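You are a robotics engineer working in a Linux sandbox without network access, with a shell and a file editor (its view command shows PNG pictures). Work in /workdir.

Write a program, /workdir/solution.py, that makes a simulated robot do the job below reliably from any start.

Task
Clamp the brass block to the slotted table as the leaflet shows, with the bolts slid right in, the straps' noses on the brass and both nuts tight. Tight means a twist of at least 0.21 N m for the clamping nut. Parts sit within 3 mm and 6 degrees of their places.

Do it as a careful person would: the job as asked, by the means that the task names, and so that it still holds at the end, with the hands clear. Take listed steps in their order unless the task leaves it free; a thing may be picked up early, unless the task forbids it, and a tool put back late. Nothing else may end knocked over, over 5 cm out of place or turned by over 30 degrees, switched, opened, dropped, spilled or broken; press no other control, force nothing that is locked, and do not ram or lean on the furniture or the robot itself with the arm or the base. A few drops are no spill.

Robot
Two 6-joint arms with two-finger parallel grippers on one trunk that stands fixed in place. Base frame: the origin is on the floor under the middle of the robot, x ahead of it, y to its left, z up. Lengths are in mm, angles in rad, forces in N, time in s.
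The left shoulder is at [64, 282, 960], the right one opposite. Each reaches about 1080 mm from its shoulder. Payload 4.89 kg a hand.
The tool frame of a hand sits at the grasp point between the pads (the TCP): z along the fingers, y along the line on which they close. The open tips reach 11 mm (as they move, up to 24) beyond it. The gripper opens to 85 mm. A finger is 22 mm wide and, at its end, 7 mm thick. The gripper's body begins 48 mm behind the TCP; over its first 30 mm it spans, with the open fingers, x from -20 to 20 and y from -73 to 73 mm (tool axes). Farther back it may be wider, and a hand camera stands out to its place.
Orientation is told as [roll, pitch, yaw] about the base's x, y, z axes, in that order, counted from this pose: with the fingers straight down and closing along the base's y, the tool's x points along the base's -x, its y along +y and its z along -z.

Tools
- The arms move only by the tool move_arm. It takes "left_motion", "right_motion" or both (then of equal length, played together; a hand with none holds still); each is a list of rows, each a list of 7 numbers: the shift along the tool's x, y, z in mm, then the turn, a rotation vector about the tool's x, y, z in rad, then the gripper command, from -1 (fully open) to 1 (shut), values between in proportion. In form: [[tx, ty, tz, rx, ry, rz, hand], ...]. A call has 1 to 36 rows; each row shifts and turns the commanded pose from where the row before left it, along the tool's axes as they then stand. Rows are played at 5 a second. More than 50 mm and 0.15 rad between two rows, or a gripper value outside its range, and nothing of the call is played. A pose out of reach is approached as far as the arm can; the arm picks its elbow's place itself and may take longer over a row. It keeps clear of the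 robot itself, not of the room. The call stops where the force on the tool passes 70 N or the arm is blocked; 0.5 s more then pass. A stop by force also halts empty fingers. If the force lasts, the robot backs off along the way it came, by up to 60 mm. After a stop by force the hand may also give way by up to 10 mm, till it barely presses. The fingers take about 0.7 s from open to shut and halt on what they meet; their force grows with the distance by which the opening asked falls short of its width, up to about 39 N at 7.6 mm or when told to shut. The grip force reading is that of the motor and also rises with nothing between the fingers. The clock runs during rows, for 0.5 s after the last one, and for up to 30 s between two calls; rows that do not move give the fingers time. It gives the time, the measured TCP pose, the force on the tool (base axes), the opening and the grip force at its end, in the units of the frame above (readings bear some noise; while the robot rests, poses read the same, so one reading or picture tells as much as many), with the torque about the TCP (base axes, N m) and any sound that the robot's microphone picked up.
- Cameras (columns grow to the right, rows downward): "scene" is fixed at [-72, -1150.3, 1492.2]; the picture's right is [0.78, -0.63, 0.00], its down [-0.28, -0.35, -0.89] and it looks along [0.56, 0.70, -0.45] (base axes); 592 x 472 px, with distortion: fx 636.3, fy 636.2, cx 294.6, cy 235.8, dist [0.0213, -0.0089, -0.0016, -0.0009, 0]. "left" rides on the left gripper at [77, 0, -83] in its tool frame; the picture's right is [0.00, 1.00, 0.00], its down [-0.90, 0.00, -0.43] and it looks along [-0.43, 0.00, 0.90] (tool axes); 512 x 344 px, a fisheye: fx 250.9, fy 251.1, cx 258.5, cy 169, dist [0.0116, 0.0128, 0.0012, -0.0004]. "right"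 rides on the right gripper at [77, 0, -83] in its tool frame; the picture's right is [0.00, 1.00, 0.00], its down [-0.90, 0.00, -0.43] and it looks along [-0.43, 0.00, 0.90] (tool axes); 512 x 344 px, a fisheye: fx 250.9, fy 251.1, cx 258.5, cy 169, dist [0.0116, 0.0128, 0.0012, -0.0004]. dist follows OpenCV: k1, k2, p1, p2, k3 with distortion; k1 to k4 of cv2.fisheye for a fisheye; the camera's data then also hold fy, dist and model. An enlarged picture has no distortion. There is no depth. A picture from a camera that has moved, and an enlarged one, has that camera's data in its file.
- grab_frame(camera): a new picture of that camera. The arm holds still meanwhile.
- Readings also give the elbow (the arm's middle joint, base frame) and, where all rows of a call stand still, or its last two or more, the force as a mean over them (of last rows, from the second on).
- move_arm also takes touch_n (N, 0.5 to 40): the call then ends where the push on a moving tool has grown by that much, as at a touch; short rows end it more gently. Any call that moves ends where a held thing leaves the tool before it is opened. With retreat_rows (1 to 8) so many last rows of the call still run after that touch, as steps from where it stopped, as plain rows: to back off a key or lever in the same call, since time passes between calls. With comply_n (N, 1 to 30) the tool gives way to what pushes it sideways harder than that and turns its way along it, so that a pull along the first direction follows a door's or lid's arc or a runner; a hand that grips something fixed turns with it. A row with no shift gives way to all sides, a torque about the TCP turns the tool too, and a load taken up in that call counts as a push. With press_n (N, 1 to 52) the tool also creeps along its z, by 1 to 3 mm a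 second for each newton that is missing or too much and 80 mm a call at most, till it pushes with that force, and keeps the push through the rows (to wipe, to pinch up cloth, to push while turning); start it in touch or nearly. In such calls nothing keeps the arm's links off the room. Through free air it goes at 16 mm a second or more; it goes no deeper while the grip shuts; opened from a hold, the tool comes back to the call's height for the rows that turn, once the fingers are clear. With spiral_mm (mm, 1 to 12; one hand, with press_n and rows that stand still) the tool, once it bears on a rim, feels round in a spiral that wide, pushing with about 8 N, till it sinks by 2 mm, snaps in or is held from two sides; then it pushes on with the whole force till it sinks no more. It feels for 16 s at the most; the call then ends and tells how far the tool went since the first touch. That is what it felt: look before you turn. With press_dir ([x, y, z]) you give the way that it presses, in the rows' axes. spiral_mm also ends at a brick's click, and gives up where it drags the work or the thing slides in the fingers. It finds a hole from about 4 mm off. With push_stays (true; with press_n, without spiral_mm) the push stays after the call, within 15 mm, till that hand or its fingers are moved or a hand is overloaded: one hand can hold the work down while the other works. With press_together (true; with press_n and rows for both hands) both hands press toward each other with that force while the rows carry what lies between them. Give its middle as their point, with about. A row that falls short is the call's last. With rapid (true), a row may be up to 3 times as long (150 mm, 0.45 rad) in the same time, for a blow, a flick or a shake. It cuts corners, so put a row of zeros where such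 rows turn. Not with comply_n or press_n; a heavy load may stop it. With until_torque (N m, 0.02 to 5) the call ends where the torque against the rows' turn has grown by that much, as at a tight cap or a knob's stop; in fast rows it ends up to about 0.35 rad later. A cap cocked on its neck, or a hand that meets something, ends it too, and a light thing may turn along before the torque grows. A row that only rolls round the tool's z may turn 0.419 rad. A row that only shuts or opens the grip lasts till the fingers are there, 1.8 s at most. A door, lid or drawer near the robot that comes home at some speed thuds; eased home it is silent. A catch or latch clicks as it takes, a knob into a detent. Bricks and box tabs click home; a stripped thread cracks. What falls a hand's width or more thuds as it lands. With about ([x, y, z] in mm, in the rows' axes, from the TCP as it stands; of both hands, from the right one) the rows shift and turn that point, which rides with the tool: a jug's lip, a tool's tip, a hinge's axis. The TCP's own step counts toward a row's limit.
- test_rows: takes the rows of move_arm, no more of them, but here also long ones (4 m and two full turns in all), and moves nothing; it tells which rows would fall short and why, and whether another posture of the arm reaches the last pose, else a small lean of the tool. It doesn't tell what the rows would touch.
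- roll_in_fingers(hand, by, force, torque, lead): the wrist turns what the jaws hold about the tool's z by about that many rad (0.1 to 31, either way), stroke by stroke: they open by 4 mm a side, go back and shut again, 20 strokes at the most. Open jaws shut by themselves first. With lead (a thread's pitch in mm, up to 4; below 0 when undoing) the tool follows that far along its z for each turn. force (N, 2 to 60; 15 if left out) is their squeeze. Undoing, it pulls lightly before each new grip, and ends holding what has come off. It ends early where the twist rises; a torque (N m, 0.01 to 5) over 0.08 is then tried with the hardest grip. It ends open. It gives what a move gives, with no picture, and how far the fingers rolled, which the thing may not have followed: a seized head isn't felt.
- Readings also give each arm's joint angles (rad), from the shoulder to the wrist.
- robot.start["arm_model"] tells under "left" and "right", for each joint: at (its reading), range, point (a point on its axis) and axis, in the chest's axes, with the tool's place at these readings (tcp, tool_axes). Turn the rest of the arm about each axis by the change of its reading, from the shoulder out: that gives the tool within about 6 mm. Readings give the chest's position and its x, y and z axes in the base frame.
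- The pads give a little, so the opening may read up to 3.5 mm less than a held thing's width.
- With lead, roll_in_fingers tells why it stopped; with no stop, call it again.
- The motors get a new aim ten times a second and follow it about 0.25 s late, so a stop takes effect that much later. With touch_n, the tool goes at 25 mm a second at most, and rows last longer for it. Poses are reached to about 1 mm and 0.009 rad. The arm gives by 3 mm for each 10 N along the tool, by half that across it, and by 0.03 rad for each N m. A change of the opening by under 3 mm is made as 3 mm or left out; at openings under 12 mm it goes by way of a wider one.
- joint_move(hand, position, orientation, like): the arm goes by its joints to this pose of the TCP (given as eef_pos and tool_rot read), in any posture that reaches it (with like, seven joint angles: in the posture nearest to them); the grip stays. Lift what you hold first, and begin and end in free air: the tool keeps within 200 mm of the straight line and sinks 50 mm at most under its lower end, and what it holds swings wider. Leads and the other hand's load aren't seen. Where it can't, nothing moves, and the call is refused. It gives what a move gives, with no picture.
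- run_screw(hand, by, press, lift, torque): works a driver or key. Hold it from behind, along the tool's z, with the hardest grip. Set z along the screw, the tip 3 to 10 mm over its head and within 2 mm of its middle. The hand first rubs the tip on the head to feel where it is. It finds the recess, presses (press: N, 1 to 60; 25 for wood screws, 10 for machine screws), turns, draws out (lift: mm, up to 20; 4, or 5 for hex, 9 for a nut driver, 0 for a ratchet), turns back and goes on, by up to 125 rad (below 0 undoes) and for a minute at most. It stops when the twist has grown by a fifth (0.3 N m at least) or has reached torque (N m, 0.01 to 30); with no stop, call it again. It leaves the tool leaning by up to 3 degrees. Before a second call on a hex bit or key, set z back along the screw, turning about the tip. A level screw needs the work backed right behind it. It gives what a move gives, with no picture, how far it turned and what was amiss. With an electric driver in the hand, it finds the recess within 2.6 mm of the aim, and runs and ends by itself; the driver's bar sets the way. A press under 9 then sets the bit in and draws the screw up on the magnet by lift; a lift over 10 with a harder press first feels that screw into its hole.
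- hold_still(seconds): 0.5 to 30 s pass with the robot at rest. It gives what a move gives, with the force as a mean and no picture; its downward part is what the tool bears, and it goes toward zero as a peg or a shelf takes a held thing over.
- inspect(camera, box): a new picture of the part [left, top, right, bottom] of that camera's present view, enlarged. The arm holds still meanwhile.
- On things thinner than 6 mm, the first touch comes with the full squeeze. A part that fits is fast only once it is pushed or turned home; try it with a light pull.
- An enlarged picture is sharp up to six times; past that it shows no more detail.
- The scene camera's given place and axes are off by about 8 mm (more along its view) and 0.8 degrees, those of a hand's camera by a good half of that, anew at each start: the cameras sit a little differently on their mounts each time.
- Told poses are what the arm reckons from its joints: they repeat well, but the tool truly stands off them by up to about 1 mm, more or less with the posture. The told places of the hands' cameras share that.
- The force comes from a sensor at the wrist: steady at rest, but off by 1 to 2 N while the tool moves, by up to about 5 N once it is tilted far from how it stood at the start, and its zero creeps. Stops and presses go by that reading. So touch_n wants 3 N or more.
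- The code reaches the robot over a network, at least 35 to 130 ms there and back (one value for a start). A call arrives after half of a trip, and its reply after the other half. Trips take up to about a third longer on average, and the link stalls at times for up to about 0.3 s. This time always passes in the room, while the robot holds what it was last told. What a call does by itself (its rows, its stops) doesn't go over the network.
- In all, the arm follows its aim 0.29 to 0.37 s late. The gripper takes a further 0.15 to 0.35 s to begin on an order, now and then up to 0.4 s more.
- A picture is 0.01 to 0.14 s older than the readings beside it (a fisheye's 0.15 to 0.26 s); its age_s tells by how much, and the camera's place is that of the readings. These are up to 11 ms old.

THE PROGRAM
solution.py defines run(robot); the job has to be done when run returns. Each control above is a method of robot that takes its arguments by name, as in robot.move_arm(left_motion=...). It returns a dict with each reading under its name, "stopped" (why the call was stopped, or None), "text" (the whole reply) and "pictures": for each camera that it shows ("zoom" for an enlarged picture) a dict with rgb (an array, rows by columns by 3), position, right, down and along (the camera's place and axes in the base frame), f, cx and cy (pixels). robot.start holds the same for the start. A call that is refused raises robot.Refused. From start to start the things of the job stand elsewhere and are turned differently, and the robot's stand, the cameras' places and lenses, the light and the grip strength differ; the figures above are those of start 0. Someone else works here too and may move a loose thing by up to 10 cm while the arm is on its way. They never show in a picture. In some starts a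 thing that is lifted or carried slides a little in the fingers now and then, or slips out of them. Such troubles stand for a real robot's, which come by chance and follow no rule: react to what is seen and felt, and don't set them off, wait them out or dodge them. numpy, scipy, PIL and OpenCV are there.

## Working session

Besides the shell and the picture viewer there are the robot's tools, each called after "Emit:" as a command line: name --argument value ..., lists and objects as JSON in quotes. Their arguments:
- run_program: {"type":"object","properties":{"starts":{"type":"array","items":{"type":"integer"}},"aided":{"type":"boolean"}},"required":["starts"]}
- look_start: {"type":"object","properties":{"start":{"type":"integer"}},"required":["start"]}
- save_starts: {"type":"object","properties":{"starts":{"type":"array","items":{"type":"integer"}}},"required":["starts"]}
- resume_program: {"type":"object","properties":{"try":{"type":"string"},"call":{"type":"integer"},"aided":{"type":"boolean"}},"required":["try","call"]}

Start 0 reads:
time_s: 0.0
left_eef_pos: [570.2, 299.3, 1086.9]
left_tool_rot: [-0.002, -0.002, 0.0]
left_contact_force: [0.0, 0.0, 0.0]
left_wrist_torque: [0.0, 0.0, 0.0]
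left_finger_gap: 85.3
left_grasp_force: 0.0
left_joint angles: [-0.026, 0.044, 0.0, 1.67, 1.714, 1.569, -0.026]
left_elbow: [78.9, 412.8, 1384.9]
right_eef_pos: [515.4, -220.4, 1071.0]
right_tool_rot: [0.0, 0.0, 0.0]
right_contact_force: [0.0, 0.0, 0.0]
right_wrist_torque: [0.0, 0.0, 0.0]
right_finger_gap: 85.3
right_grasp_force: 0.1
right_joint angles: [0.14, -0.016, 0.0, 1.772, 1.756, 1.571, 0.141]
right_elbow: [51.9, -414.0, 1385.0]
chest position: [0.1, -0.1, 960.2]
chest axes: [[1.0, -0.0002, 0.0], [0.0002, 1.0, 0.0], [0.0, 0.0, 1.0]]
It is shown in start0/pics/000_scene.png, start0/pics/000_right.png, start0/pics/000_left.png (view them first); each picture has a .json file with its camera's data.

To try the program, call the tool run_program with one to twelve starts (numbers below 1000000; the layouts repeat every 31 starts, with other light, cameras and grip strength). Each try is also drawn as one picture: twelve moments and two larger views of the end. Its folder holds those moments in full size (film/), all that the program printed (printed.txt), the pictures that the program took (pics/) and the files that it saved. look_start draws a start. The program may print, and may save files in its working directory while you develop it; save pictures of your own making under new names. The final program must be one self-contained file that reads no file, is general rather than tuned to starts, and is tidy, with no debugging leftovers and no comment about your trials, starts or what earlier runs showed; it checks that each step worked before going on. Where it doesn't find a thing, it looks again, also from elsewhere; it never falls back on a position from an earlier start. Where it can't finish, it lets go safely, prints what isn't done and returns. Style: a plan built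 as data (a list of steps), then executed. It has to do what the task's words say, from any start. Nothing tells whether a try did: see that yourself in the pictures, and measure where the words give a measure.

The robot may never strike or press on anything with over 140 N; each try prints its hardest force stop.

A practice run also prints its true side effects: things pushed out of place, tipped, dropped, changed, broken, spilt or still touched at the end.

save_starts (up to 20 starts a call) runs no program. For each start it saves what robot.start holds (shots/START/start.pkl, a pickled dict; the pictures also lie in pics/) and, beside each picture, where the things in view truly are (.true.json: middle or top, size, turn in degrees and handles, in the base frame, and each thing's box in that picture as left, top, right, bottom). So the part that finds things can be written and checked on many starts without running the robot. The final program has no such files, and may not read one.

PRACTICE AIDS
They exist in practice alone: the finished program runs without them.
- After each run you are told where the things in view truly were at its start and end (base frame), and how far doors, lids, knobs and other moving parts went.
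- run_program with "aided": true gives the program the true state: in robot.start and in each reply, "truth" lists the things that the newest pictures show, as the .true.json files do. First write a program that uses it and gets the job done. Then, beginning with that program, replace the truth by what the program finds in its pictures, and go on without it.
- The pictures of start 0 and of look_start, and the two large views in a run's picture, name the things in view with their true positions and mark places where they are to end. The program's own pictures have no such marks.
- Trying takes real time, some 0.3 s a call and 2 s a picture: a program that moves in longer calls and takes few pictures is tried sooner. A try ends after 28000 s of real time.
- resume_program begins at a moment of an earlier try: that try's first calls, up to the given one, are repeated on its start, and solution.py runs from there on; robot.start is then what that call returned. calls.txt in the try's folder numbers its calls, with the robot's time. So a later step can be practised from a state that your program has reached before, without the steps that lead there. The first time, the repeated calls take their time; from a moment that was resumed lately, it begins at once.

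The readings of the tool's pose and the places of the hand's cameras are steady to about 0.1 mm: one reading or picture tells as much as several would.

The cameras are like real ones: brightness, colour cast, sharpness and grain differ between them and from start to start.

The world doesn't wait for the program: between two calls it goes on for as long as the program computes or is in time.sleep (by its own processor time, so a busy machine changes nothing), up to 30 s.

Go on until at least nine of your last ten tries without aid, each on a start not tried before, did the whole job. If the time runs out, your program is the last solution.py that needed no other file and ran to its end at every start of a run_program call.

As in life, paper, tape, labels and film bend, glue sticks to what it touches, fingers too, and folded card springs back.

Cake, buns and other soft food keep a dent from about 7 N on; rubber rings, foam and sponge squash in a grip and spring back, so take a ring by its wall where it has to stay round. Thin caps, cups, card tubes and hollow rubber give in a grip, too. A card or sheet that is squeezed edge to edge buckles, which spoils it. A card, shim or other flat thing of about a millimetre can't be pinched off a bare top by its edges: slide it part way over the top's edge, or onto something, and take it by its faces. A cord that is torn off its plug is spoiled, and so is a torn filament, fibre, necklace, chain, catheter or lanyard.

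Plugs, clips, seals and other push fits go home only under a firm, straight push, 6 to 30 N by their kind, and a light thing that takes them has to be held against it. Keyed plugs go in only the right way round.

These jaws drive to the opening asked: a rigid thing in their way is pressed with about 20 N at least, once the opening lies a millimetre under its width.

```bash
cd /workdir; ls -laR . | head -50; cat start0/pics/*.json; nproc; free -g; python3 -V
```

```text
.:
total 16
drwxr-xr-x  4 agent agent 4096 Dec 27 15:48 .
drwxr-xr-x 22 root  root  4096 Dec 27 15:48 ..
drwxr-xr-x  2 agent agent 4096 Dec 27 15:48 pics
drwxr-xr-x  3 agent agent 4096 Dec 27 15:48 start0

./pics:
total 8
drwxr-xr-x 2 agent agent 4096 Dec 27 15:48 .
drwxr-xr-x 4 agent agent 4096 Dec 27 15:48 ..

./start0:
total 12
drwxr-xr-x 3 agent agent 4096 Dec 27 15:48 .
drwxr-xr-x 4 agent agent 4096 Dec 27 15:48 ..
drwxr-xr-x 2 agent agent 4096 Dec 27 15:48 pics

./start0/pics:
total 964
drwxr-xr-x 2 agent agent   4096 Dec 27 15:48 .
drwxr-xr-x 3 agent agent   4096 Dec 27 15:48 ..
-rw-r--r-- 1 agent agent    267 Jan  1  1970 000_left.json
-rw-r--r-- 1 agent agent 252583 Jan  1  1970 000_left.png
-rw-r--r-- 1 agent agent    270 Jan  1  1970 000_right.json
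-rw-r--r-- 1 agent agent 256472 Jan  1  1970 000_right.png
-rw-r--r-- 1 agent agent    275 Jan  1  1970 000_scene.json
-rw-r--r-- 1 agent agent 452270 Jan  1  1970 000_scene.png
{"position": [493.0, 300.0, 1170.2], "right": [-0.0011, 1.0, -0.0005], "down": [0.9022, 0.0013, 0.4312], "along": [0.4312, 0.0, -0.9022], "f": 250.9, "cx": 258.5, "cy": 169.0, "fy": 251.1, "dist": [0.0116, 0.0128, 0.0012, -0.0004], "model": "fisheye", "age_s": 0.209}{"position": [438.8, -219.8, 1153.7], "right": [-0.0001, 1.0, 0.0012], "down": [0.9023, -0.0004, 0.4309], "along": [0.4309, 0.0011, -0.9023], "f": 250.9, "cx": 258.5, "cy": 169.0, "fy": 251.1, "dist": [0.0116, 0.0128, 0.0012, -0.0004], "model": "fisheye", "age_s": 0.18}{"position": [-72.0, -1150.3, 1492.2], "right": [0.7789, -0.6271, 0.0], "down": [-0.281, -0.349, -0.894], "along": [0.5607, 0.6963, -0.4481], "f": 636.3, "cx": 294.6, "cy": 235.8, "fy": 636.2, "dist": [0.0213, -0.0089, -0.0016, -0.0009, 0], "model": "radial", "age_s": 0.115}2
               total        used        free      shared  buff/cache   available
Mem:               3           0           3           0           0           3
Swap:              0           0           0
Python 3.13.15
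```

View /workdir/start0/pics/000_scene.png

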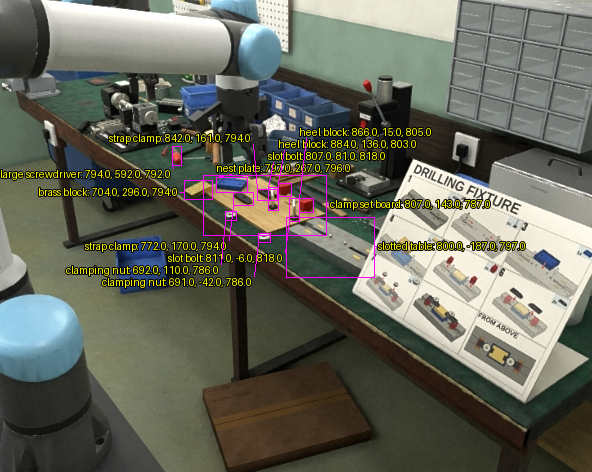

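View /workdir/start0/pics/000_right.png

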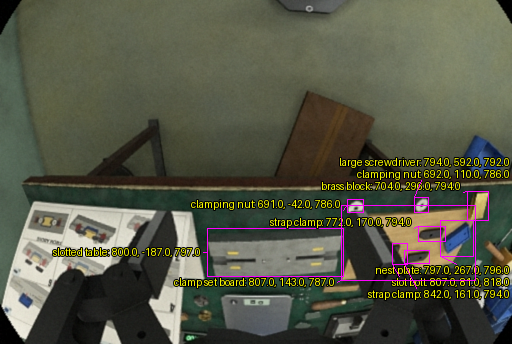

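View /workdir/start0/pics/000_left.png

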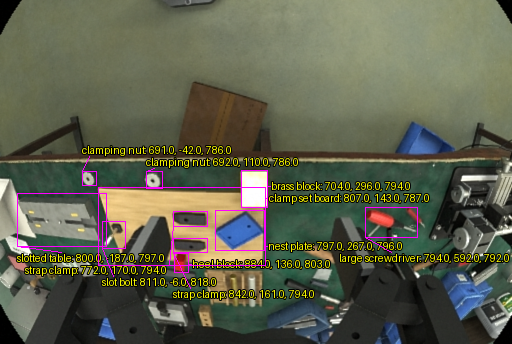

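Emit:
save_starts --starts '[0,1,2,3,4,5,6,7,8,9,10,11,12,13,14,15,16,17,18,19]'

```text
shots/0: start.pkl, pics/000_scene.true.json, pics/000_right.true.json, pics/000_left.true.json
shots/1: start.pkl, pics/000_scene.true.json, pics/000_right.true.json, pics/000_left.true.json
shots/2: start.pkl, pics/000_scene.true.json, pics/000_right.true.json, pics/000_left.true.json
shots/3: start.pkl, pics/000_scene.true.json, pics/000_right.true.json, pics/000_left.true.json
shots/4: start.pkl, pics/000_scene.true.json, pics/000_right.true.json, pics/000_left.true.json
shots/5: start.pkl, pics/000_scene.true.json, pics/000_right.true.json, pics/000_left.true.json
shots/6: start.pkl, pics/000_scene.true.json, pics/000_right.true.json, pics/000_left.true.json
shots/7: start.pkl, pics/000_scene.true.json, pics/000_right.true.json, pics/000_left.true.json
shots/8: start.pkl, pics/000_scene.true.json, pics/000_right.true.json, pics/000_left.true.json
shots/9: start.pkl, pics/000_scene.true.json, pics/000_right.true.json, pics/000_left.true.json
shots/10: start.pkl, pics/000_scene.true.json, pics/000_right.true.json, pics/000_left.true.json
shots/11: start.pkl, pics/000_scene.true.json, pics/000_right.true.json, pics/000_left.true.json
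shots/12: start.pkl, pics/000_scene.true.json, pics/000_right.true.json, pics/000_left.true.json
shots/13: start.pkl, pics/000_scene.true.json, pics/000_right.true.json, pics/000_left.true.json
shots/14: start.pkl, pics/000_scene.true.json, pics/000_right.true.json, pics/000_left.true.json
shots/15: start.pkl, pics/000_scene.true.json, pics/000_right.true.json, pics/000_left.true.json
shots/16: start.pkl, pics/000_scene.true.json, pics/000_right.true.json, pics/000_left.true.json
shots/17: start.pkl, pics/000_scene.true.json, pics/000_right.true.json, pics/000_left.true.json
shots/18: start.pkl, pics/000_scene.true.json, pics/000_right.true.json, pics/000_left.true.json
shots/19: start.pkl, pics/000_scene.true.json, pics/000_right.true.json, pics/000_left.true.json
```

```bash
cd /workdir; cat > solution.py <<'E'
import pickle, numpy as np
from PIL import Image
def run(robot):
    s=robot.start
    print({k:v for k,v in s.items() if k not in('pictures',)})
    for i,b in enumerate([[350,150,592,400],[375,180,475,260],[440,190,540,270],[490,210,590,290],[365,225,465,305],[420,240,520,320],[480,255,580,335],[350,260,450,340],[400,280,500,360],[455,305,555,395],[270,200,390,290],[180,160,330,260]]):
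        r=robot.inspect(camera='scene',box=b)
        print(r['text'])
        print({k:(v if k!='rgb' else v.shape) for k,v in r['pictures']['zoom'].items()})
E
```

```text
(no output)
```

Emit:
run_program --starts '[0]' --aided true

```text
start 0: the program ran to its end; ended at 1 s after 12 calls; force stops 0; side effects: none; picture: runs/002_start0/film.png
truly, at the start (base frame, mm): slotted table middle [800.0, -187.0, 797.0], turned -87.0 degrees; nest plate middle [797.0, 267.0, 796.0], turned 127.0 degrees; brass block middle [704.0, 296.0, 794.0], turned 180.0 degrees; slot bolt middle [807.0, 81.0, 818.0], turned -90.0 degrees; heel block middle [884.0, 136.0, 803.0], turned 81.0 degrees; strap clamp middle [772.0, 170.0, 794.0], turned 90.0 degrees; slot bolt middle [811.0, -6.0, 818.0], turned -85.0 degrees; heel block middle [866.0, 15.0, 805.0], turned -90.0 degrees; strap clamp middle [842.0, 161.0, 794.0], turned -90.0 degrees; clamping nut middle [692.0, 110.0, 786.0], turned -43.0 degrees; clamping nut middle [691.0, -42.0, 786.0], turned -28.0 degrees; clamp set board middle [807.0, 143.0, 787.0], turned -90.0 degrees; large screwdriver middle [794.0, 592.0, 792.0], turned -112.0 degrees
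truly, at the end (base frame, mm): slotted table middle [800.0, -187.0, 797.0], turned -87.0 degrees; nest plate middle [797.0, 267.0, 796.0], turned 127.0 degrees; brass block middle [704.0, 296.0, 794.0], turned 180.0 degrees; slot bolt middle [807.0, 81.0, 818.0], turned -90.0 degrees; heel block middle [884.0, 136.0, 803.0], turned 81.0 degrees; strap clamp middle [772.0, 170.0, 794.0], turned 90.0 degrees; slot bolt middle [811.0, -6.0, 818.0], turned -85.0 degrees; heel block middle [866.0, 15.0, 805.0], turned -90.0 degrees; strap clamp middle [842.0, 161.0, 794.0], turned -90.0 degrees; clamping nut middle [692.0, 110.0, 786.0], turned -43.0 degrees; clamping nut middle [691.0, -42.0, 786.0], turned -28.0 degrees; clamp set board middle [807.0, 143.0, 787.0], turned -90.0 degrees; large screwdriver middle [794.0, 592.0, 792.0], turned -112.0 degrees
, 'cx': -1161.8, 'cy': 152.7, 'age_s': 0.09, 'rgb': (476, 592, 3)}
5.92 times; it has an f, cx and cy of its own
{'position': array([  -72. , -1150.3,  1492.2]), 'right': array([ 0.7789, -0.6271,  0.    ]), 'down': array([-0.281, -0.349, -0.894]), 'along': array([ 0.5607,  0.6963, -0.4481]), 'f': 3769.8, 'cx': -417.1, 'cy': 64.9, 'age_s': 0.093, 'rgb': (476, 592, 3)}
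5.94 times; it has an f, cx and cy of its own
{'position': array([  -72. , -1150.3,  1492.2]), 'right': array([ 0.7789, -0.6271,  0.    ]), 'down': array([-0.281, -0.349, -0.894]), 'along': array([ 0.5607,  0.6963, -0.4481]), 'f': 3779.0, 'cx': -744.8, 'cy': -24.6, 'age_s': 0.097, 'rgb': (476, 592, 3)}
5.95 times; it has an f, cx and cy of its own
{'position': array([  -72. , -1150.3,  1492.2]), 'right': array([ 0.7789, -0.6271,  0.    ]), 'down': array([-0.281, -0.349, -0.894]), 'along': array([ 0.5607,  0.6963, -0.4481]), 'f': 3788.3, 'cx': -1103.2, 'cy': -114.7, 'age_s': 0.11, 'rgb': (476, 592, 3)}
5.92 times; it has an f, cx and cy of its own
{'position': array([  -72. , -1150.3,  1492.2]), 'right': array([ 0.7789, -0.6271,  0.    ]), 'down': array([-0.281, -0.349, -0.894]), 'along': array([ 0.5607,  0.6963, -0.4481]), 'f': 3769.8, 'cx': -328.4, 'cy': -142.6, 'age_s': 0.124, 'rgb': (476, 592, 3)}
5.93 times; it has an f, cx and cy of its own
{'position': array([  -72. , -1150.3,  1492.2]), 'right': array([ 0.7789, -0.6271,  0.    ]), 'down': array([-0.281, -0.349, -0.894]), 'along': array([ 0.5607,  0.6963, -0.4481]), 'f': 3772.9, 'cx': -624.9, 'cy': -261.6, 'age_s': 0.061, 'rgb': (476, 592, 3)}
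5.30 times; it has an f, cx and cy of its own
{'position': array([  -72. , -1150.3,  1492.2]), 'right': array([ 0.7789, -0.6271,  0.    ]), 'down': array([-0.281, -0.349, -0.894]), 'along': array([ 0.5607,  0.6963, -0.4481]), 'f': 3369.7, 'cx': -816.8, 'cy': -366.8, 'age_s': 0.065, 'rgb': (476, 592, 3)}
4.93 times; it has an f, cx and cy of its own
{'position': array([  -72. , -1150.3,  1492.2]), 'right': array([ 0.7789, -0.6271,  0.    ]), 'down': array([-0.281, -0.349, -0.894]), 'along': array([ 0.5607,  0.6963, -0.4481]), 'f': 3138.5, 'cx': 121.1, 'cy': 192.5, 'age_s': 0.078, 'rgb': (476, 592, 3)}
3.95 times; it has an f, cx and cy of its own
{'position': array([  -72. , -1150.3,  1492.2]), 'right': array([ 0.7789, -0.6271,  0.    ]), 'down': array([-0.281, -0.349, -0.894]), 'along': array([ 0.5607,  0.6963, -0.4481]), 'f': 2513.2, 'cx': 452.1, 'cy': 339.7, 'age_s': 0.102, 'rgb': (476, 592, 3)}
```

```bash
cd /workdir; ls -R runs | head -60; cat runs/002_start0/printed.txt | head -c 9000; cat shots/0/pics/000_scene.true.json
```

```text
runs:
002_start0

runs/002_start0:
calls.txt
film
film.png
pics
printed.txt
solution.py

runs/002_start0/film:
00_0s.png
01_0s.png
02_0s.png
03_0s.png
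04_0s.png
05_0s.png
06_1s.png
07_1s.png
08_1s.png
09_1s.png
10_1s.png
11_1s.png

runs/002_start0/pics:
000_left.json
000_left.png
000_right.json
000_right.png
000_scene.json
000_scene.png
001_zoom.json
001_zoom.png
002_zoom.json
002_zoom.png
003_zoom.json
003_zoom.png
004_zoom.json
004_zoom.png
005_zoom.json
005_zoom.png
006_zoom.json
006_zoom.png
007_zoom.json
007_zoom.png
008_zoom.json
008_zoom.png
009_zoom.json
009_zoom.png
010_zoom.json
010_zoom.png
011_zoom.json
011_zoom.png
012_zoom.json
012_zoom.png
{'stopped': None, 'text': 'time_s: 0.0\nleft_eef_pos: [570.2, 299.3, 1086.9]\nleft_tool_rot: [-0.002, -0.002, 0.0]\nleft_contact_force: [0.0, 0.0, 0.0]\nleft_wrist_torque: [0.0, 0.0, 0.0]\nleft_finger_gap: 85.3\nleft_grasp_force: 0.0\nleft_joint angles: [-0.026, 0.044, 0.0, 1.67, 1.714, 1.569, -0.026]\nleft_elbow: [78.9, 412.8, 1384.9]\nright_eef_pos: [515.4, -220.4, 1071.0]\nright_tool_rot: [0.0, 0.0, 0.0]\nright_contact_force: [0.0, 0.0, 0.0]\nright_wrist_torque: [0.0, 0.0, 0.0]\nright_finger_gap: 85.3\nright_grasp_force: 0.1\nright_joint angles: [0.14, -0.016, 0.0, 1.772, 1.756, 1.571, 0.141]\nright_elbow: [51.9, -414.0, 1385.0]\nchest position: [0.1, -0.1, 960.2]\nchest axes: [[1.0, -0.0002, 0.0], [0.0002, 1.0, 0.0], [0.0, 0.0, 1.0]]', 'time_s': 0.0, 'left_eef_pos': [570.2, 299.3, 1086.9], 'left_tool_rot': [-0.002, -0.002, 0.0], 'left_contact_force': [0.0, 0.0, 0.0], 'left_wrist_torque': [0.0, 0.0, 0.0], 'left_finger_gap': 85.3, 'left_grasp_force': 0.0, 'left_joint angles': [-0.026, 0.044, 0.0, 1.67, 1.714, 1.569, -0.026], 'left_elbow': [78.9, 412.8, 1384.9], 'right_eef_pos': [515.4, -220.4, 1071.0], 'right_tool_rot': [0.0, 0.0, 0.0], 'right_contact_force': [0.0, 0.0, 0.0], 'right_wrist_torque': [0.0, 0.0, 0.0], 'right_finger_gap': 85.3, 'right_grasp_force': 0.1, 'right_joint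 angles': [0.14, -0.016, 0.0, 1.772, 1.756, 1.571, 0.141], 'right_elbow': [51.9, -414.0, 1385.0], 'chest position': [0.1, -0.1, 960.2], 'chest axes': [[1.0, -0.0002, 0.0], [0.0002, 1.0, 0.0], [0.0, 0.0, 1.0]], 'truth': [{'name': 'slotted table', 'centre': [800.0, -187.0, 797.0], 'size': [254.0, 100.0, 34.0], 'yaw': -87.0, 'tilt': 0, 'foot_top_z': [780.0, 814.0]}, {'name': 'nest plate', 'centre': [797.0, 267.0, 796.0], 'size': [76.0, 54.0, 15.0], 'yaw': 127.0, 'tilt': 0, 'foot_top_z': [789.0, 804.0]}, {'name': 'brass block', 'centre': [704.0, 296.0, 794.0], 'size': [64.0, 44.0, 14.0], 'yaw': 180.0, 'tilt': 12, 'foot_top_z': [780.0, 807.0]}, {'name': 'slot bolt', 'centre': [807.0, 81.0, 818.0], 'size': [22.0, 21.0, 59.0], 'yaw': -90.0, 'tilt': 0, 'foot_top_z': [789.0, 848.0]}, {'name': 'heel block', 'centre': [884.0, 136.0, 803.0], 'size': [20.0, 30.0, 29.0], 'yaw': 81.0, 'tilt': 0, 'foot_top_z': [789.0, 818.0]}, {'name': 'strap clamp', 'centre': [772.0, 170.0, 794.0], 'size': [67.0, 24.0, 10.0], 'yaw': 90.0, 'tilt': 0, 'foot_top_z': [789.0, 799.0]}, {'name': 'slot bolt', 'centre': [811.0, -6.0, 818.0], 'size': [22.0, 21.0, 59.0], 'yaw': -85.0, 'tilt': 0, 'foot_top_z': [789.0, 848.0]}, {'name': 'heel block', 'centre': [866.0, 15.0, 805.0], 'size': [20.0, 30.0, 29.0], 'yaw': -90.0, 'tilt': 0, 'foot_top_z': [790.0, 819.0]}, {'name': 'strap clamp', 'centre': [842.0, 161.0, 794.0], 'size': [67.0, 24.0, 10.0], 'yaw': -90.0, 'tilt': 0, 'foot_top_z': [789.0, 799.0]}, {'name': 'clamping nut', 'centre': [692.0, 110.0, 786.0], 'size': [29.0, 29.0, 13.0], 'yaw': -43.0, 'tilt': 0, 'foot_top_z': [780.0, 793.0]}, {'name': 'clamping nut', 'centre': [691.0, -42.0, 786.0], 'size': [29.0, 29.0, 13.0], 'yaw': -28.0, 'tilt': 0, 'foot_top_z': [780.0, 793.0]}, {'name': 'clamp set board', 'centre':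 [807.0, 143.0, 787.0], 'size': [340.0, 184.0, 14.0], 'yaw': -90.0, 'tilt': 0, 'foot_top_z': [780.0, 794.0]}, {'name': 'large screwdriver', 'centre': [794.0, 592.0, 792.0], 'size': [150.0, 25.0, 23.0], 'yaw': -112.0, 'tilt': 0, 'foot_top_z': [780.0, 803.0]}], 'arm_model': {'left': {'at': [-0.0267, 0.04328, 0.0, 1.66976, 1.71409, 1.56975, -0.02635], 'range': [[-2.96706, 2.96706], [-1.65806, 1.95477], [0.0, 0.0], [0.03491, 2.86234], [-1.15192, 4.76475], [-2.96706, 2.96706], [-3.05433, 3.05433]], 'point': [[60.0, 420.0, 0.0], [63.7, 282.0, 0.0], [63.7, 282.0, 0.0], [78.6, 413.5, 424.6], [466.5, 423.9, 369.0], [469.9, 296.9, 369.0], [570.0, 299.5, 269.1]], 'axis': [[0.0, 0.0, -1.0], [-0.0268, 0.9996, 0.0], [0.0, 0.0, 0.0], [-0.0268, 0.9996, 0.0], [0.0268, -0.9996, 0.0], [0.9996, 0.0268, 0.001], [-0.001, 0.001, 1.0]], 'slides': [False, False, False, False, False, False, False], 'tcp': [570.1, 299.4, 127.1], 'tool_axes': [[-1.0, -0.0004, -0.001], [-0.0004, 1.0, -0.001], [0.001, -0.001, -1.0]]}, 'right': {'at': [0.14015, -0.01571, 0.0, 1.77099, 1.7558, 1.57045, 0.14067], 'range': [[-2.96706, 2.96706], [-1.65806, 1.95477], [0.0, 0.0], [0.03491, 2.86234], [-1.15192, 4.76475], [-2.96706, 2.96706], [-3.05433, 3.05433]], 'point': [[60.0, -420.0, 0.0], [40.7, -283.4, 0.0], [40.7, -283.4, 0.0], [52.4, -414.0, 424.9], [434.0, -360.2, 353.0], [416.3, -234.4, 353.0], [515.4, -220.4, 253.1]], 'axis': [[0.0, 0.0, 1.0], [-0.1396, 0.9902, 0.0], [0.0, 0.0, 0.0], [-0.1396, 0.9902, 0.0], [0.1396, -0.9902, 0.0], [-0.9902, -0.1396, -0.0006], [0.0006, 0.0005, -1.0]], 'slides': [False, False, False, False, False, False, False], 'tcp': [515.4, -220.4, 111.1], 'tool_axes': [[-1.0, 0.0006, -0.0006], [0.0006, 1.0, 0.0005], [0.0006, 0.0005, -1.0]]}}}
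1.91 times; it has an f, cx and cy of its own
{'position': array([  -72. , -1150.3,  1492.2]), 'right': array([ 0.7789, -0.6271,  0.    ]), 'down': array([-0.281, -0.349, -0.894]), 'along': array([ 0.5607,  0.6963, -0.4481]), 'f': 1212.5, 'cx': 21.3, 'cy': 163.2, 'age_s': 0.108, 'rgb': (476, 592, 3)}
5.93 times; it has an f, cx and cy of its own
{'position': array([  -72. , -1150.3,  1492.2]), 'right': array([ 0.7789, -0.6271,  0.    ]), 'down': array([-0.281, -0.349, -0.894]), 'along': array([ 0.5607,  0.6963, -0.4481]), 'f': 3772.9, 'cx': -476.8, 'cy': 331.4, 'age_s': 0.122, 'rgb': (476, 592, 3)}
5.94 times; it has an f, cx and cy of its own
{'position': array([  -72. , -1150.3,  1492.2]), 'right': array([ 0.7789, -0.6271,  0.    ]), 'down': array([-0.281, -0.349, -0.894]), 'along': array([ 0.5607,  0.6963, -0.4481]), 'f': 3779.0, 'cx': -863.2, 'cy': 272.1, 'age_s': 0.086, 'rgb': (476, 592, 3)}
5.95 times; it has an f, cx and cy of its own
{'position': array([  -72. , -1150.3,  1492.2]), 'right': array([ 0.7789, -0.6271,  0.    ]), 'down': array([-0.281, -0.349, -0.894]), 'along': array([ 0.5607,  0.6963, -0.4481]), 'f': 3788.3, 'cx': -1161.8, 'cy': 152.7, 'age_s': 0.09, 'rgb': (476, 592, 3)}
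5.92 times; it has an f, cx and cy of its own
{'position': array([  -72. , -1150.3,  1492.2]), 'right': array([ 0.7789, -0.6271,  0.    ]), 'down': array([-0.281, -0.349, -0.894]), 'along': array([ 0.5607,  0.6963, -0.4481]), 'f': 3769.8, 'cx': -417.1, 'cy': 64.9, 'age_s': 0.093, 'rgb': (476, 592, 3)}
5.94 times; it has an f, cx and cy of its own
{'position': array([  -72. , -1150.3,  1492.2]), 'right': array([ 0.7789, -0.6271,  0.    ]), 'down': array([-0.281, -0.349, -0.894]), 'along': array([ 0.5607,  0.6963, -0.4481]), 'f': 3779.0, 'cx': -744.8, 'cy': -24.6, 'age_s': 0.097, 'rgb': (476, 592, 3)}
5.95 times; it has an f, cx and cy of its own
{'position': array([  -72. , -1150.3,  1492.2]), 'right': array([ 0.7789, -0.6271,  0.    ]), 'down': array([-0.281, -0.349, -0.894]), 'along': array([ 0.5607,  0.6963, -0.4481]), 'f': 3788.3, 'cx': -1103.2, 'cy': -114.7, 'age_s': 0.11, 'rgb': (476, 592, 3)}
5.92 times; it has an f, cx and cy of its own
{'position': array([  -72. , -1150.3,  1492.2]), 'right': array([ 0.7789, -0.6271,  0.    ]), 'down': array([-0.281, -0.349, -0.894]), 'along': array([ 0.5607,  0.6963, -0.4481]), 'f': 3769.8, 'cx': -328.4, 'cy': -142.6, 'age_s': 0.124, 'rgb': (476, 592, 3)}
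5.93 times; it has an f, cx and cy of its own
{'position': array([  -72. , -1150.3,  1492.2]), 'right': array([ 0.7789, -0.6271,  0.    ]), 'down': array([-0.281, -0.349, -0.894]), 'along': array([ 0.5607,  0.6963, -0.4481]), 'f': 3772.9, 'cx': -624.9, 'cy': -261.6, 'age_s': 0.061, 'rgb': (476, 592, 3)}
5.30 times; it has an f, cx and cy of its own
{'position': array([  -72. , -1150.3,  1492.2]), 'right': array([ 0.7789, -0.6271,  0.    ]), 'down': array([-0.281, -0.349, -0.894]), 'along': array([ 0.5607,  0.6963, -0.4481]), 'f': 3369.7, 'cx': -816.8, 'cy': -366.8, 'age_s': 0.065, 'rgb': (476, 592, 3)}
4.93 times; it has an f, cx and cy of its own
{'position': array([  -72. , -1150.3,  1492.2]), 'right': array([ 0.7789, -0.6271,  0.    ]), 'down': array([-0.281, -0.349, -0.894]), 'along': array([ 0.5607,  0.6963, -0.4481]), 'f': 3138.5, 'cx': 121.1, 'cy': 192.5, 'age_s': 0.078, 'rgb': (476, 592, 3)}
3.95 times; it has an f, cx and cy of its own
{'position': array([  -72. , -1150.3,  1492.2]), 'right': array([ 0.7789, -0.6271,  0.    ]), 'down': array([-0.281, -0.349, -0.894]), 'along': array([ 0.5607,  0.6963, -0.4481]), 'f': 2513.2, 'cx': 452.1, 'cy': 339.7, 'age_s': 0.102, 'rgb': (476, 592, 3)}
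{"time_s": 0.0, "things": [{"name": "slotted table", "centre": [800.0, -187.0, 797.0], "size": [254.0, 100.0, 34.0], "yaw": -87.0, "tilt": 0, "foot_top_z": [780.0, 814.0], "box": [286, 217, 374, 277]}, {"name": "nest plate", "centre": [797.0, 267.0, 796.0], "size": [76.0, 54.0, 15.0], "yaw": 127.0, "tilt": 0, "foot_top_z": [789.0, 804.0], "box": [216, 177, 247, 192]}, {"name": "brass block", "centre": [704.0, 296.0, 794.0], "size": [64.0, 44.0, 14.0], "yaw": 180.0, "tilt": 12, "foot_top_z": [780.0, 807.0], "box": [184, 180, 212, 199]}, {"name": "slot bolt", "centre": [807.0, 81.0, 818.0], "size": [22.0, 21.0, 59.0], "yaw": -90.0, "tilt": 0, "foot_top_z": [789.0, 848.0], "box": [268, 187, 278, 210]}, {"name": "heel block", "centre": [884.0, 136.0, 803.0], "size": [20.0, 30.0, 29.0], "yaw": 81.0, "tilt": 0, "foot_top_z": [789.0, 818.0], "box": [278, 183, 291, 196]}, {"name": "strap clamp", "centre": [772.0, 170.0, 794.0], "size": [67.0, 24.0, 10.0], "yaw": 90.0, "tilt": 0, "foot_top_z": [789.0, 799.0], "box": [233, 192, 253, 205]}, {"name": "slot bolt", "centre": [811.0, -6.0, 818.0], "size": [22.0, 21.0, 59.0], "yaw": -85.0, "tilt": 0, "foot_top_z": [789.0, 848.0], "box": [289, 198, 299, 221]}, {"name": "heel block", "centre": [866.0, 15.0, 805.0], "size": [20.0, 30.0, 29.0], "yaw": -90.0, "tilt": 0, "foot_top_z": [790.0, 819.0], "box": [299, 198, 313, 212]}, {"name": "strap clamp", "centre": [842.0, 161.0, 794.0], "size": [67.0, 24.0, 10.0], "yaw": -90.0, "tilt": 0, "foot_top_z": [789.0, 799.0], "box": [257, 189, 277, 200]}, {"name": "clamping nut", "centre": [692.0, 110.0, 786.0], "size": [29.0, 29.0, 13.0], "yaw": -43.0, "tilt": 0, "foot_top_z": [780.0, 793.0], "box": [225, 211, 236, 220]}, {"name": "clamping nut", "centre": [691.0, -42.0, 786.0], "size": [29.0, 29.0,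 13.0], "yaw": -28.0, "tilt": 0, "foot_top_z": [780.0, 793.0], "box": [258, 233, 270, 242]}, {"name": "clamp set board", "centre": [807.0, 143.0, 787.0], "size": [340.0, 184.0, 14.0], "yaw": -90.0, "tilt": 0, "foot_top_z": [780.0, 794.0], "box": [203, 175, 326, 235]}, {"name": "large screwdriver", "centre": [794.0, 592.0, 792.0], "size": [150.0, 25.0, 23.0], "yaw": -112.0, "tilt": 0, "foot_top_z": [780.0, 803.0], "box": [172, 146, 181, 165]}]}
```

View /workdir/runs/002_start0/pics/001_zoom.png

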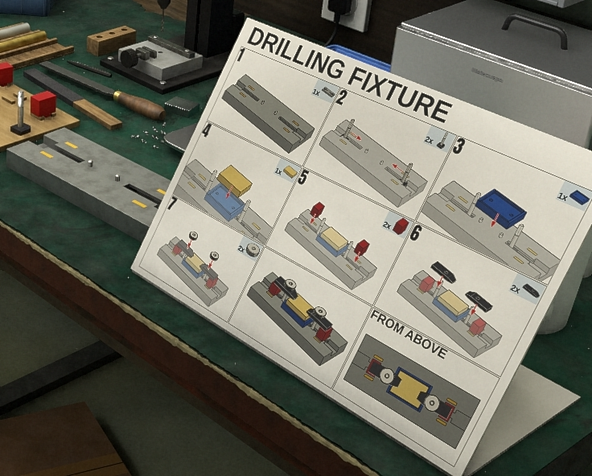

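```bash
cd /workdir; mkdir -p tmp; cat > mont.py <<'E'
import sys
from PIL import Image
def mont(files,out,cols=3,scale=1):
    ims=[Image.open(f).convert('RGB') for f in files]
    w=max(i.width for i in ims);h=max(i.height for i in ims)
    rows=(len(ims)+cols-1)//cols
    M=Image.new('RGB',(w*cols,h*rows))
    for k,i in enumerate(ims): M.paste(i,((k%cols)*w,(k//cols)*h))
    if scale!=1: M=M.resize((int(M.width*scale),int(M.height*scale)),Image.LANCZOS)
    M.save(out)
if __name__=='__main__':
    mont(sys.argv[4:],sys.argv[1],int(sys.argv[2]),float(sys.argv[3]))
E
python3 mont.py tmp/m.png 3 1 runs/002_start0/pics/00[2-9]_zoom.png runs/002_start0/pics/010_zoom.png; python3 mont.py tmp/m2.png 2 1.3 runs/002_start0/pics/01[12]_zoom.png
```

```text
(no output)
```

View /workdir/tmp/m.png

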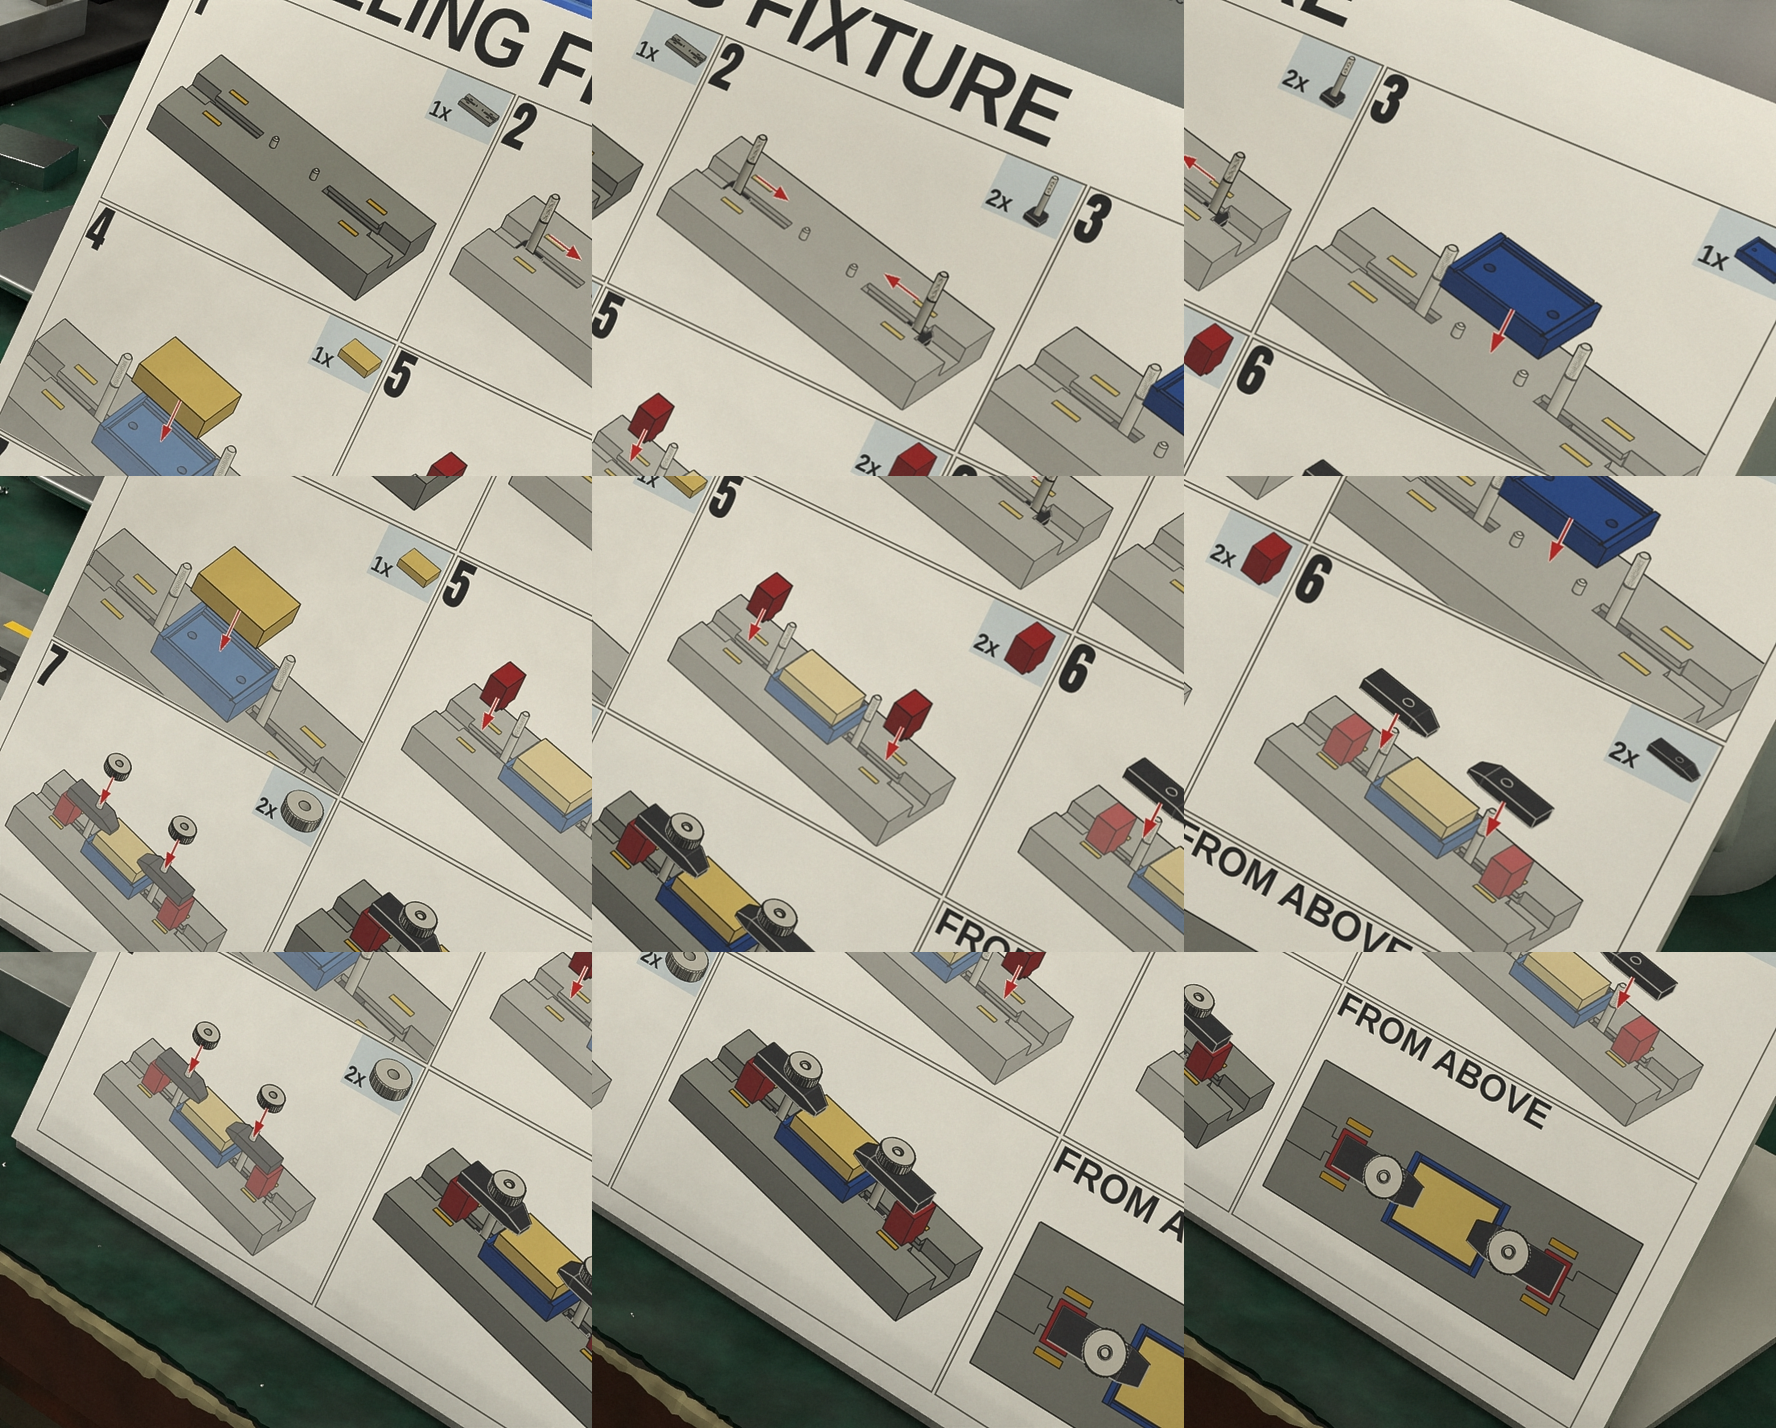

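View /workdir/tmp/m2.png

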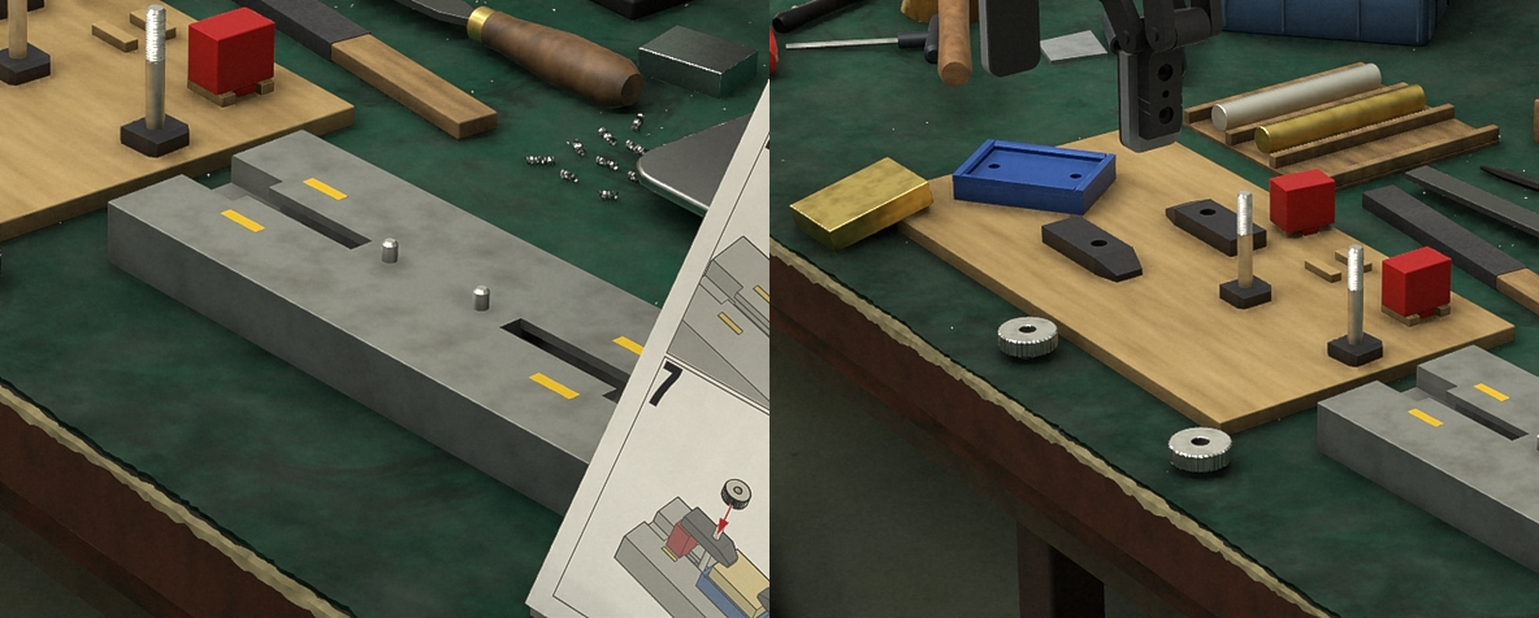

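```bash
cd /workdir; python3 - <<'E'
import json,pickle
for s in range(20):
    d={}
    for c in ('scene','left','right'):
        for t in json.load(open(f'shots/{s}/pics/000_{c}.true.json'))['things']:
            d[(t['name'],tuple(t['centre']))]=t
    st=pickle.load(open(f'shots/{s}/start.pkl','rb'))
    print('---',s,st['left_eef_pos'],st['right_eef_pos'],st['chest position'],st['pictures']['scene']['position'])
    print('; '.join(f"{t['name'][:9]} {[int(v) for v in t['centre']]} {[int(v) for v in t['size']] if s<4 or 'board' in t['name'] else ''} y{t['yaw']:.0f} {'t%d'%t['tilt'] if t['tilt'] else ''}" for k,t in sorted(d.items())))
E
python3 mont.py tmp/m.png 3 1 shots/[1-9]/pics/000_scene.png
```

```text
--- 0 [570.2, 299.3, 1086.9] [515.4, -220.4, 1071.0] [0.1, -0.1, 960.2] [  -72.  -1150.3  1492.2]
brass blo [704, 296, 794] [64, 44, 14] y180 t12; clamp set [807, 143, 787] [340, 184, 14] y-90 ; clamping  [691, -42, 786] [29, 29, 13] y-28 ; clamping  [692, 110, 786] [29, 29, 13] y-43 ; heel bloc [866, 15, 805] [20, 30, 29] y-90 ; heel bloc [884, 136, 803] [20, 30, 29] y81 ; large scr [794, 592, 792] [150, 25, 23] y-112 ; nest plat [797, 267, 796] [76, 54, 15] y127 ; slot bolt [807, 81, 818] [22, 21, 59] y-90 ; slot bolt [811, -6, 818] [22, 21, 59] y-85 ; slotted t [800, -187, 797] [254, 100, 34] y-87 ; strap cla [772, 170, 794] [67, 24, 10] y90 ; strap cla [842, 161, 794] [67, 24, 10] y-90 
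--- 1 [644.1, 362.7, 1026.0] [579.6, -281.2, 1025.6] [0.0, -0.0, 960.0] [ -397.5 -1474.   1302.6]Traceback (most recent call last):
  File "<stdin>", line 9, in <module>
  File "<stdin>", line 9, in <genexpr>
KeyError: 'size'
```

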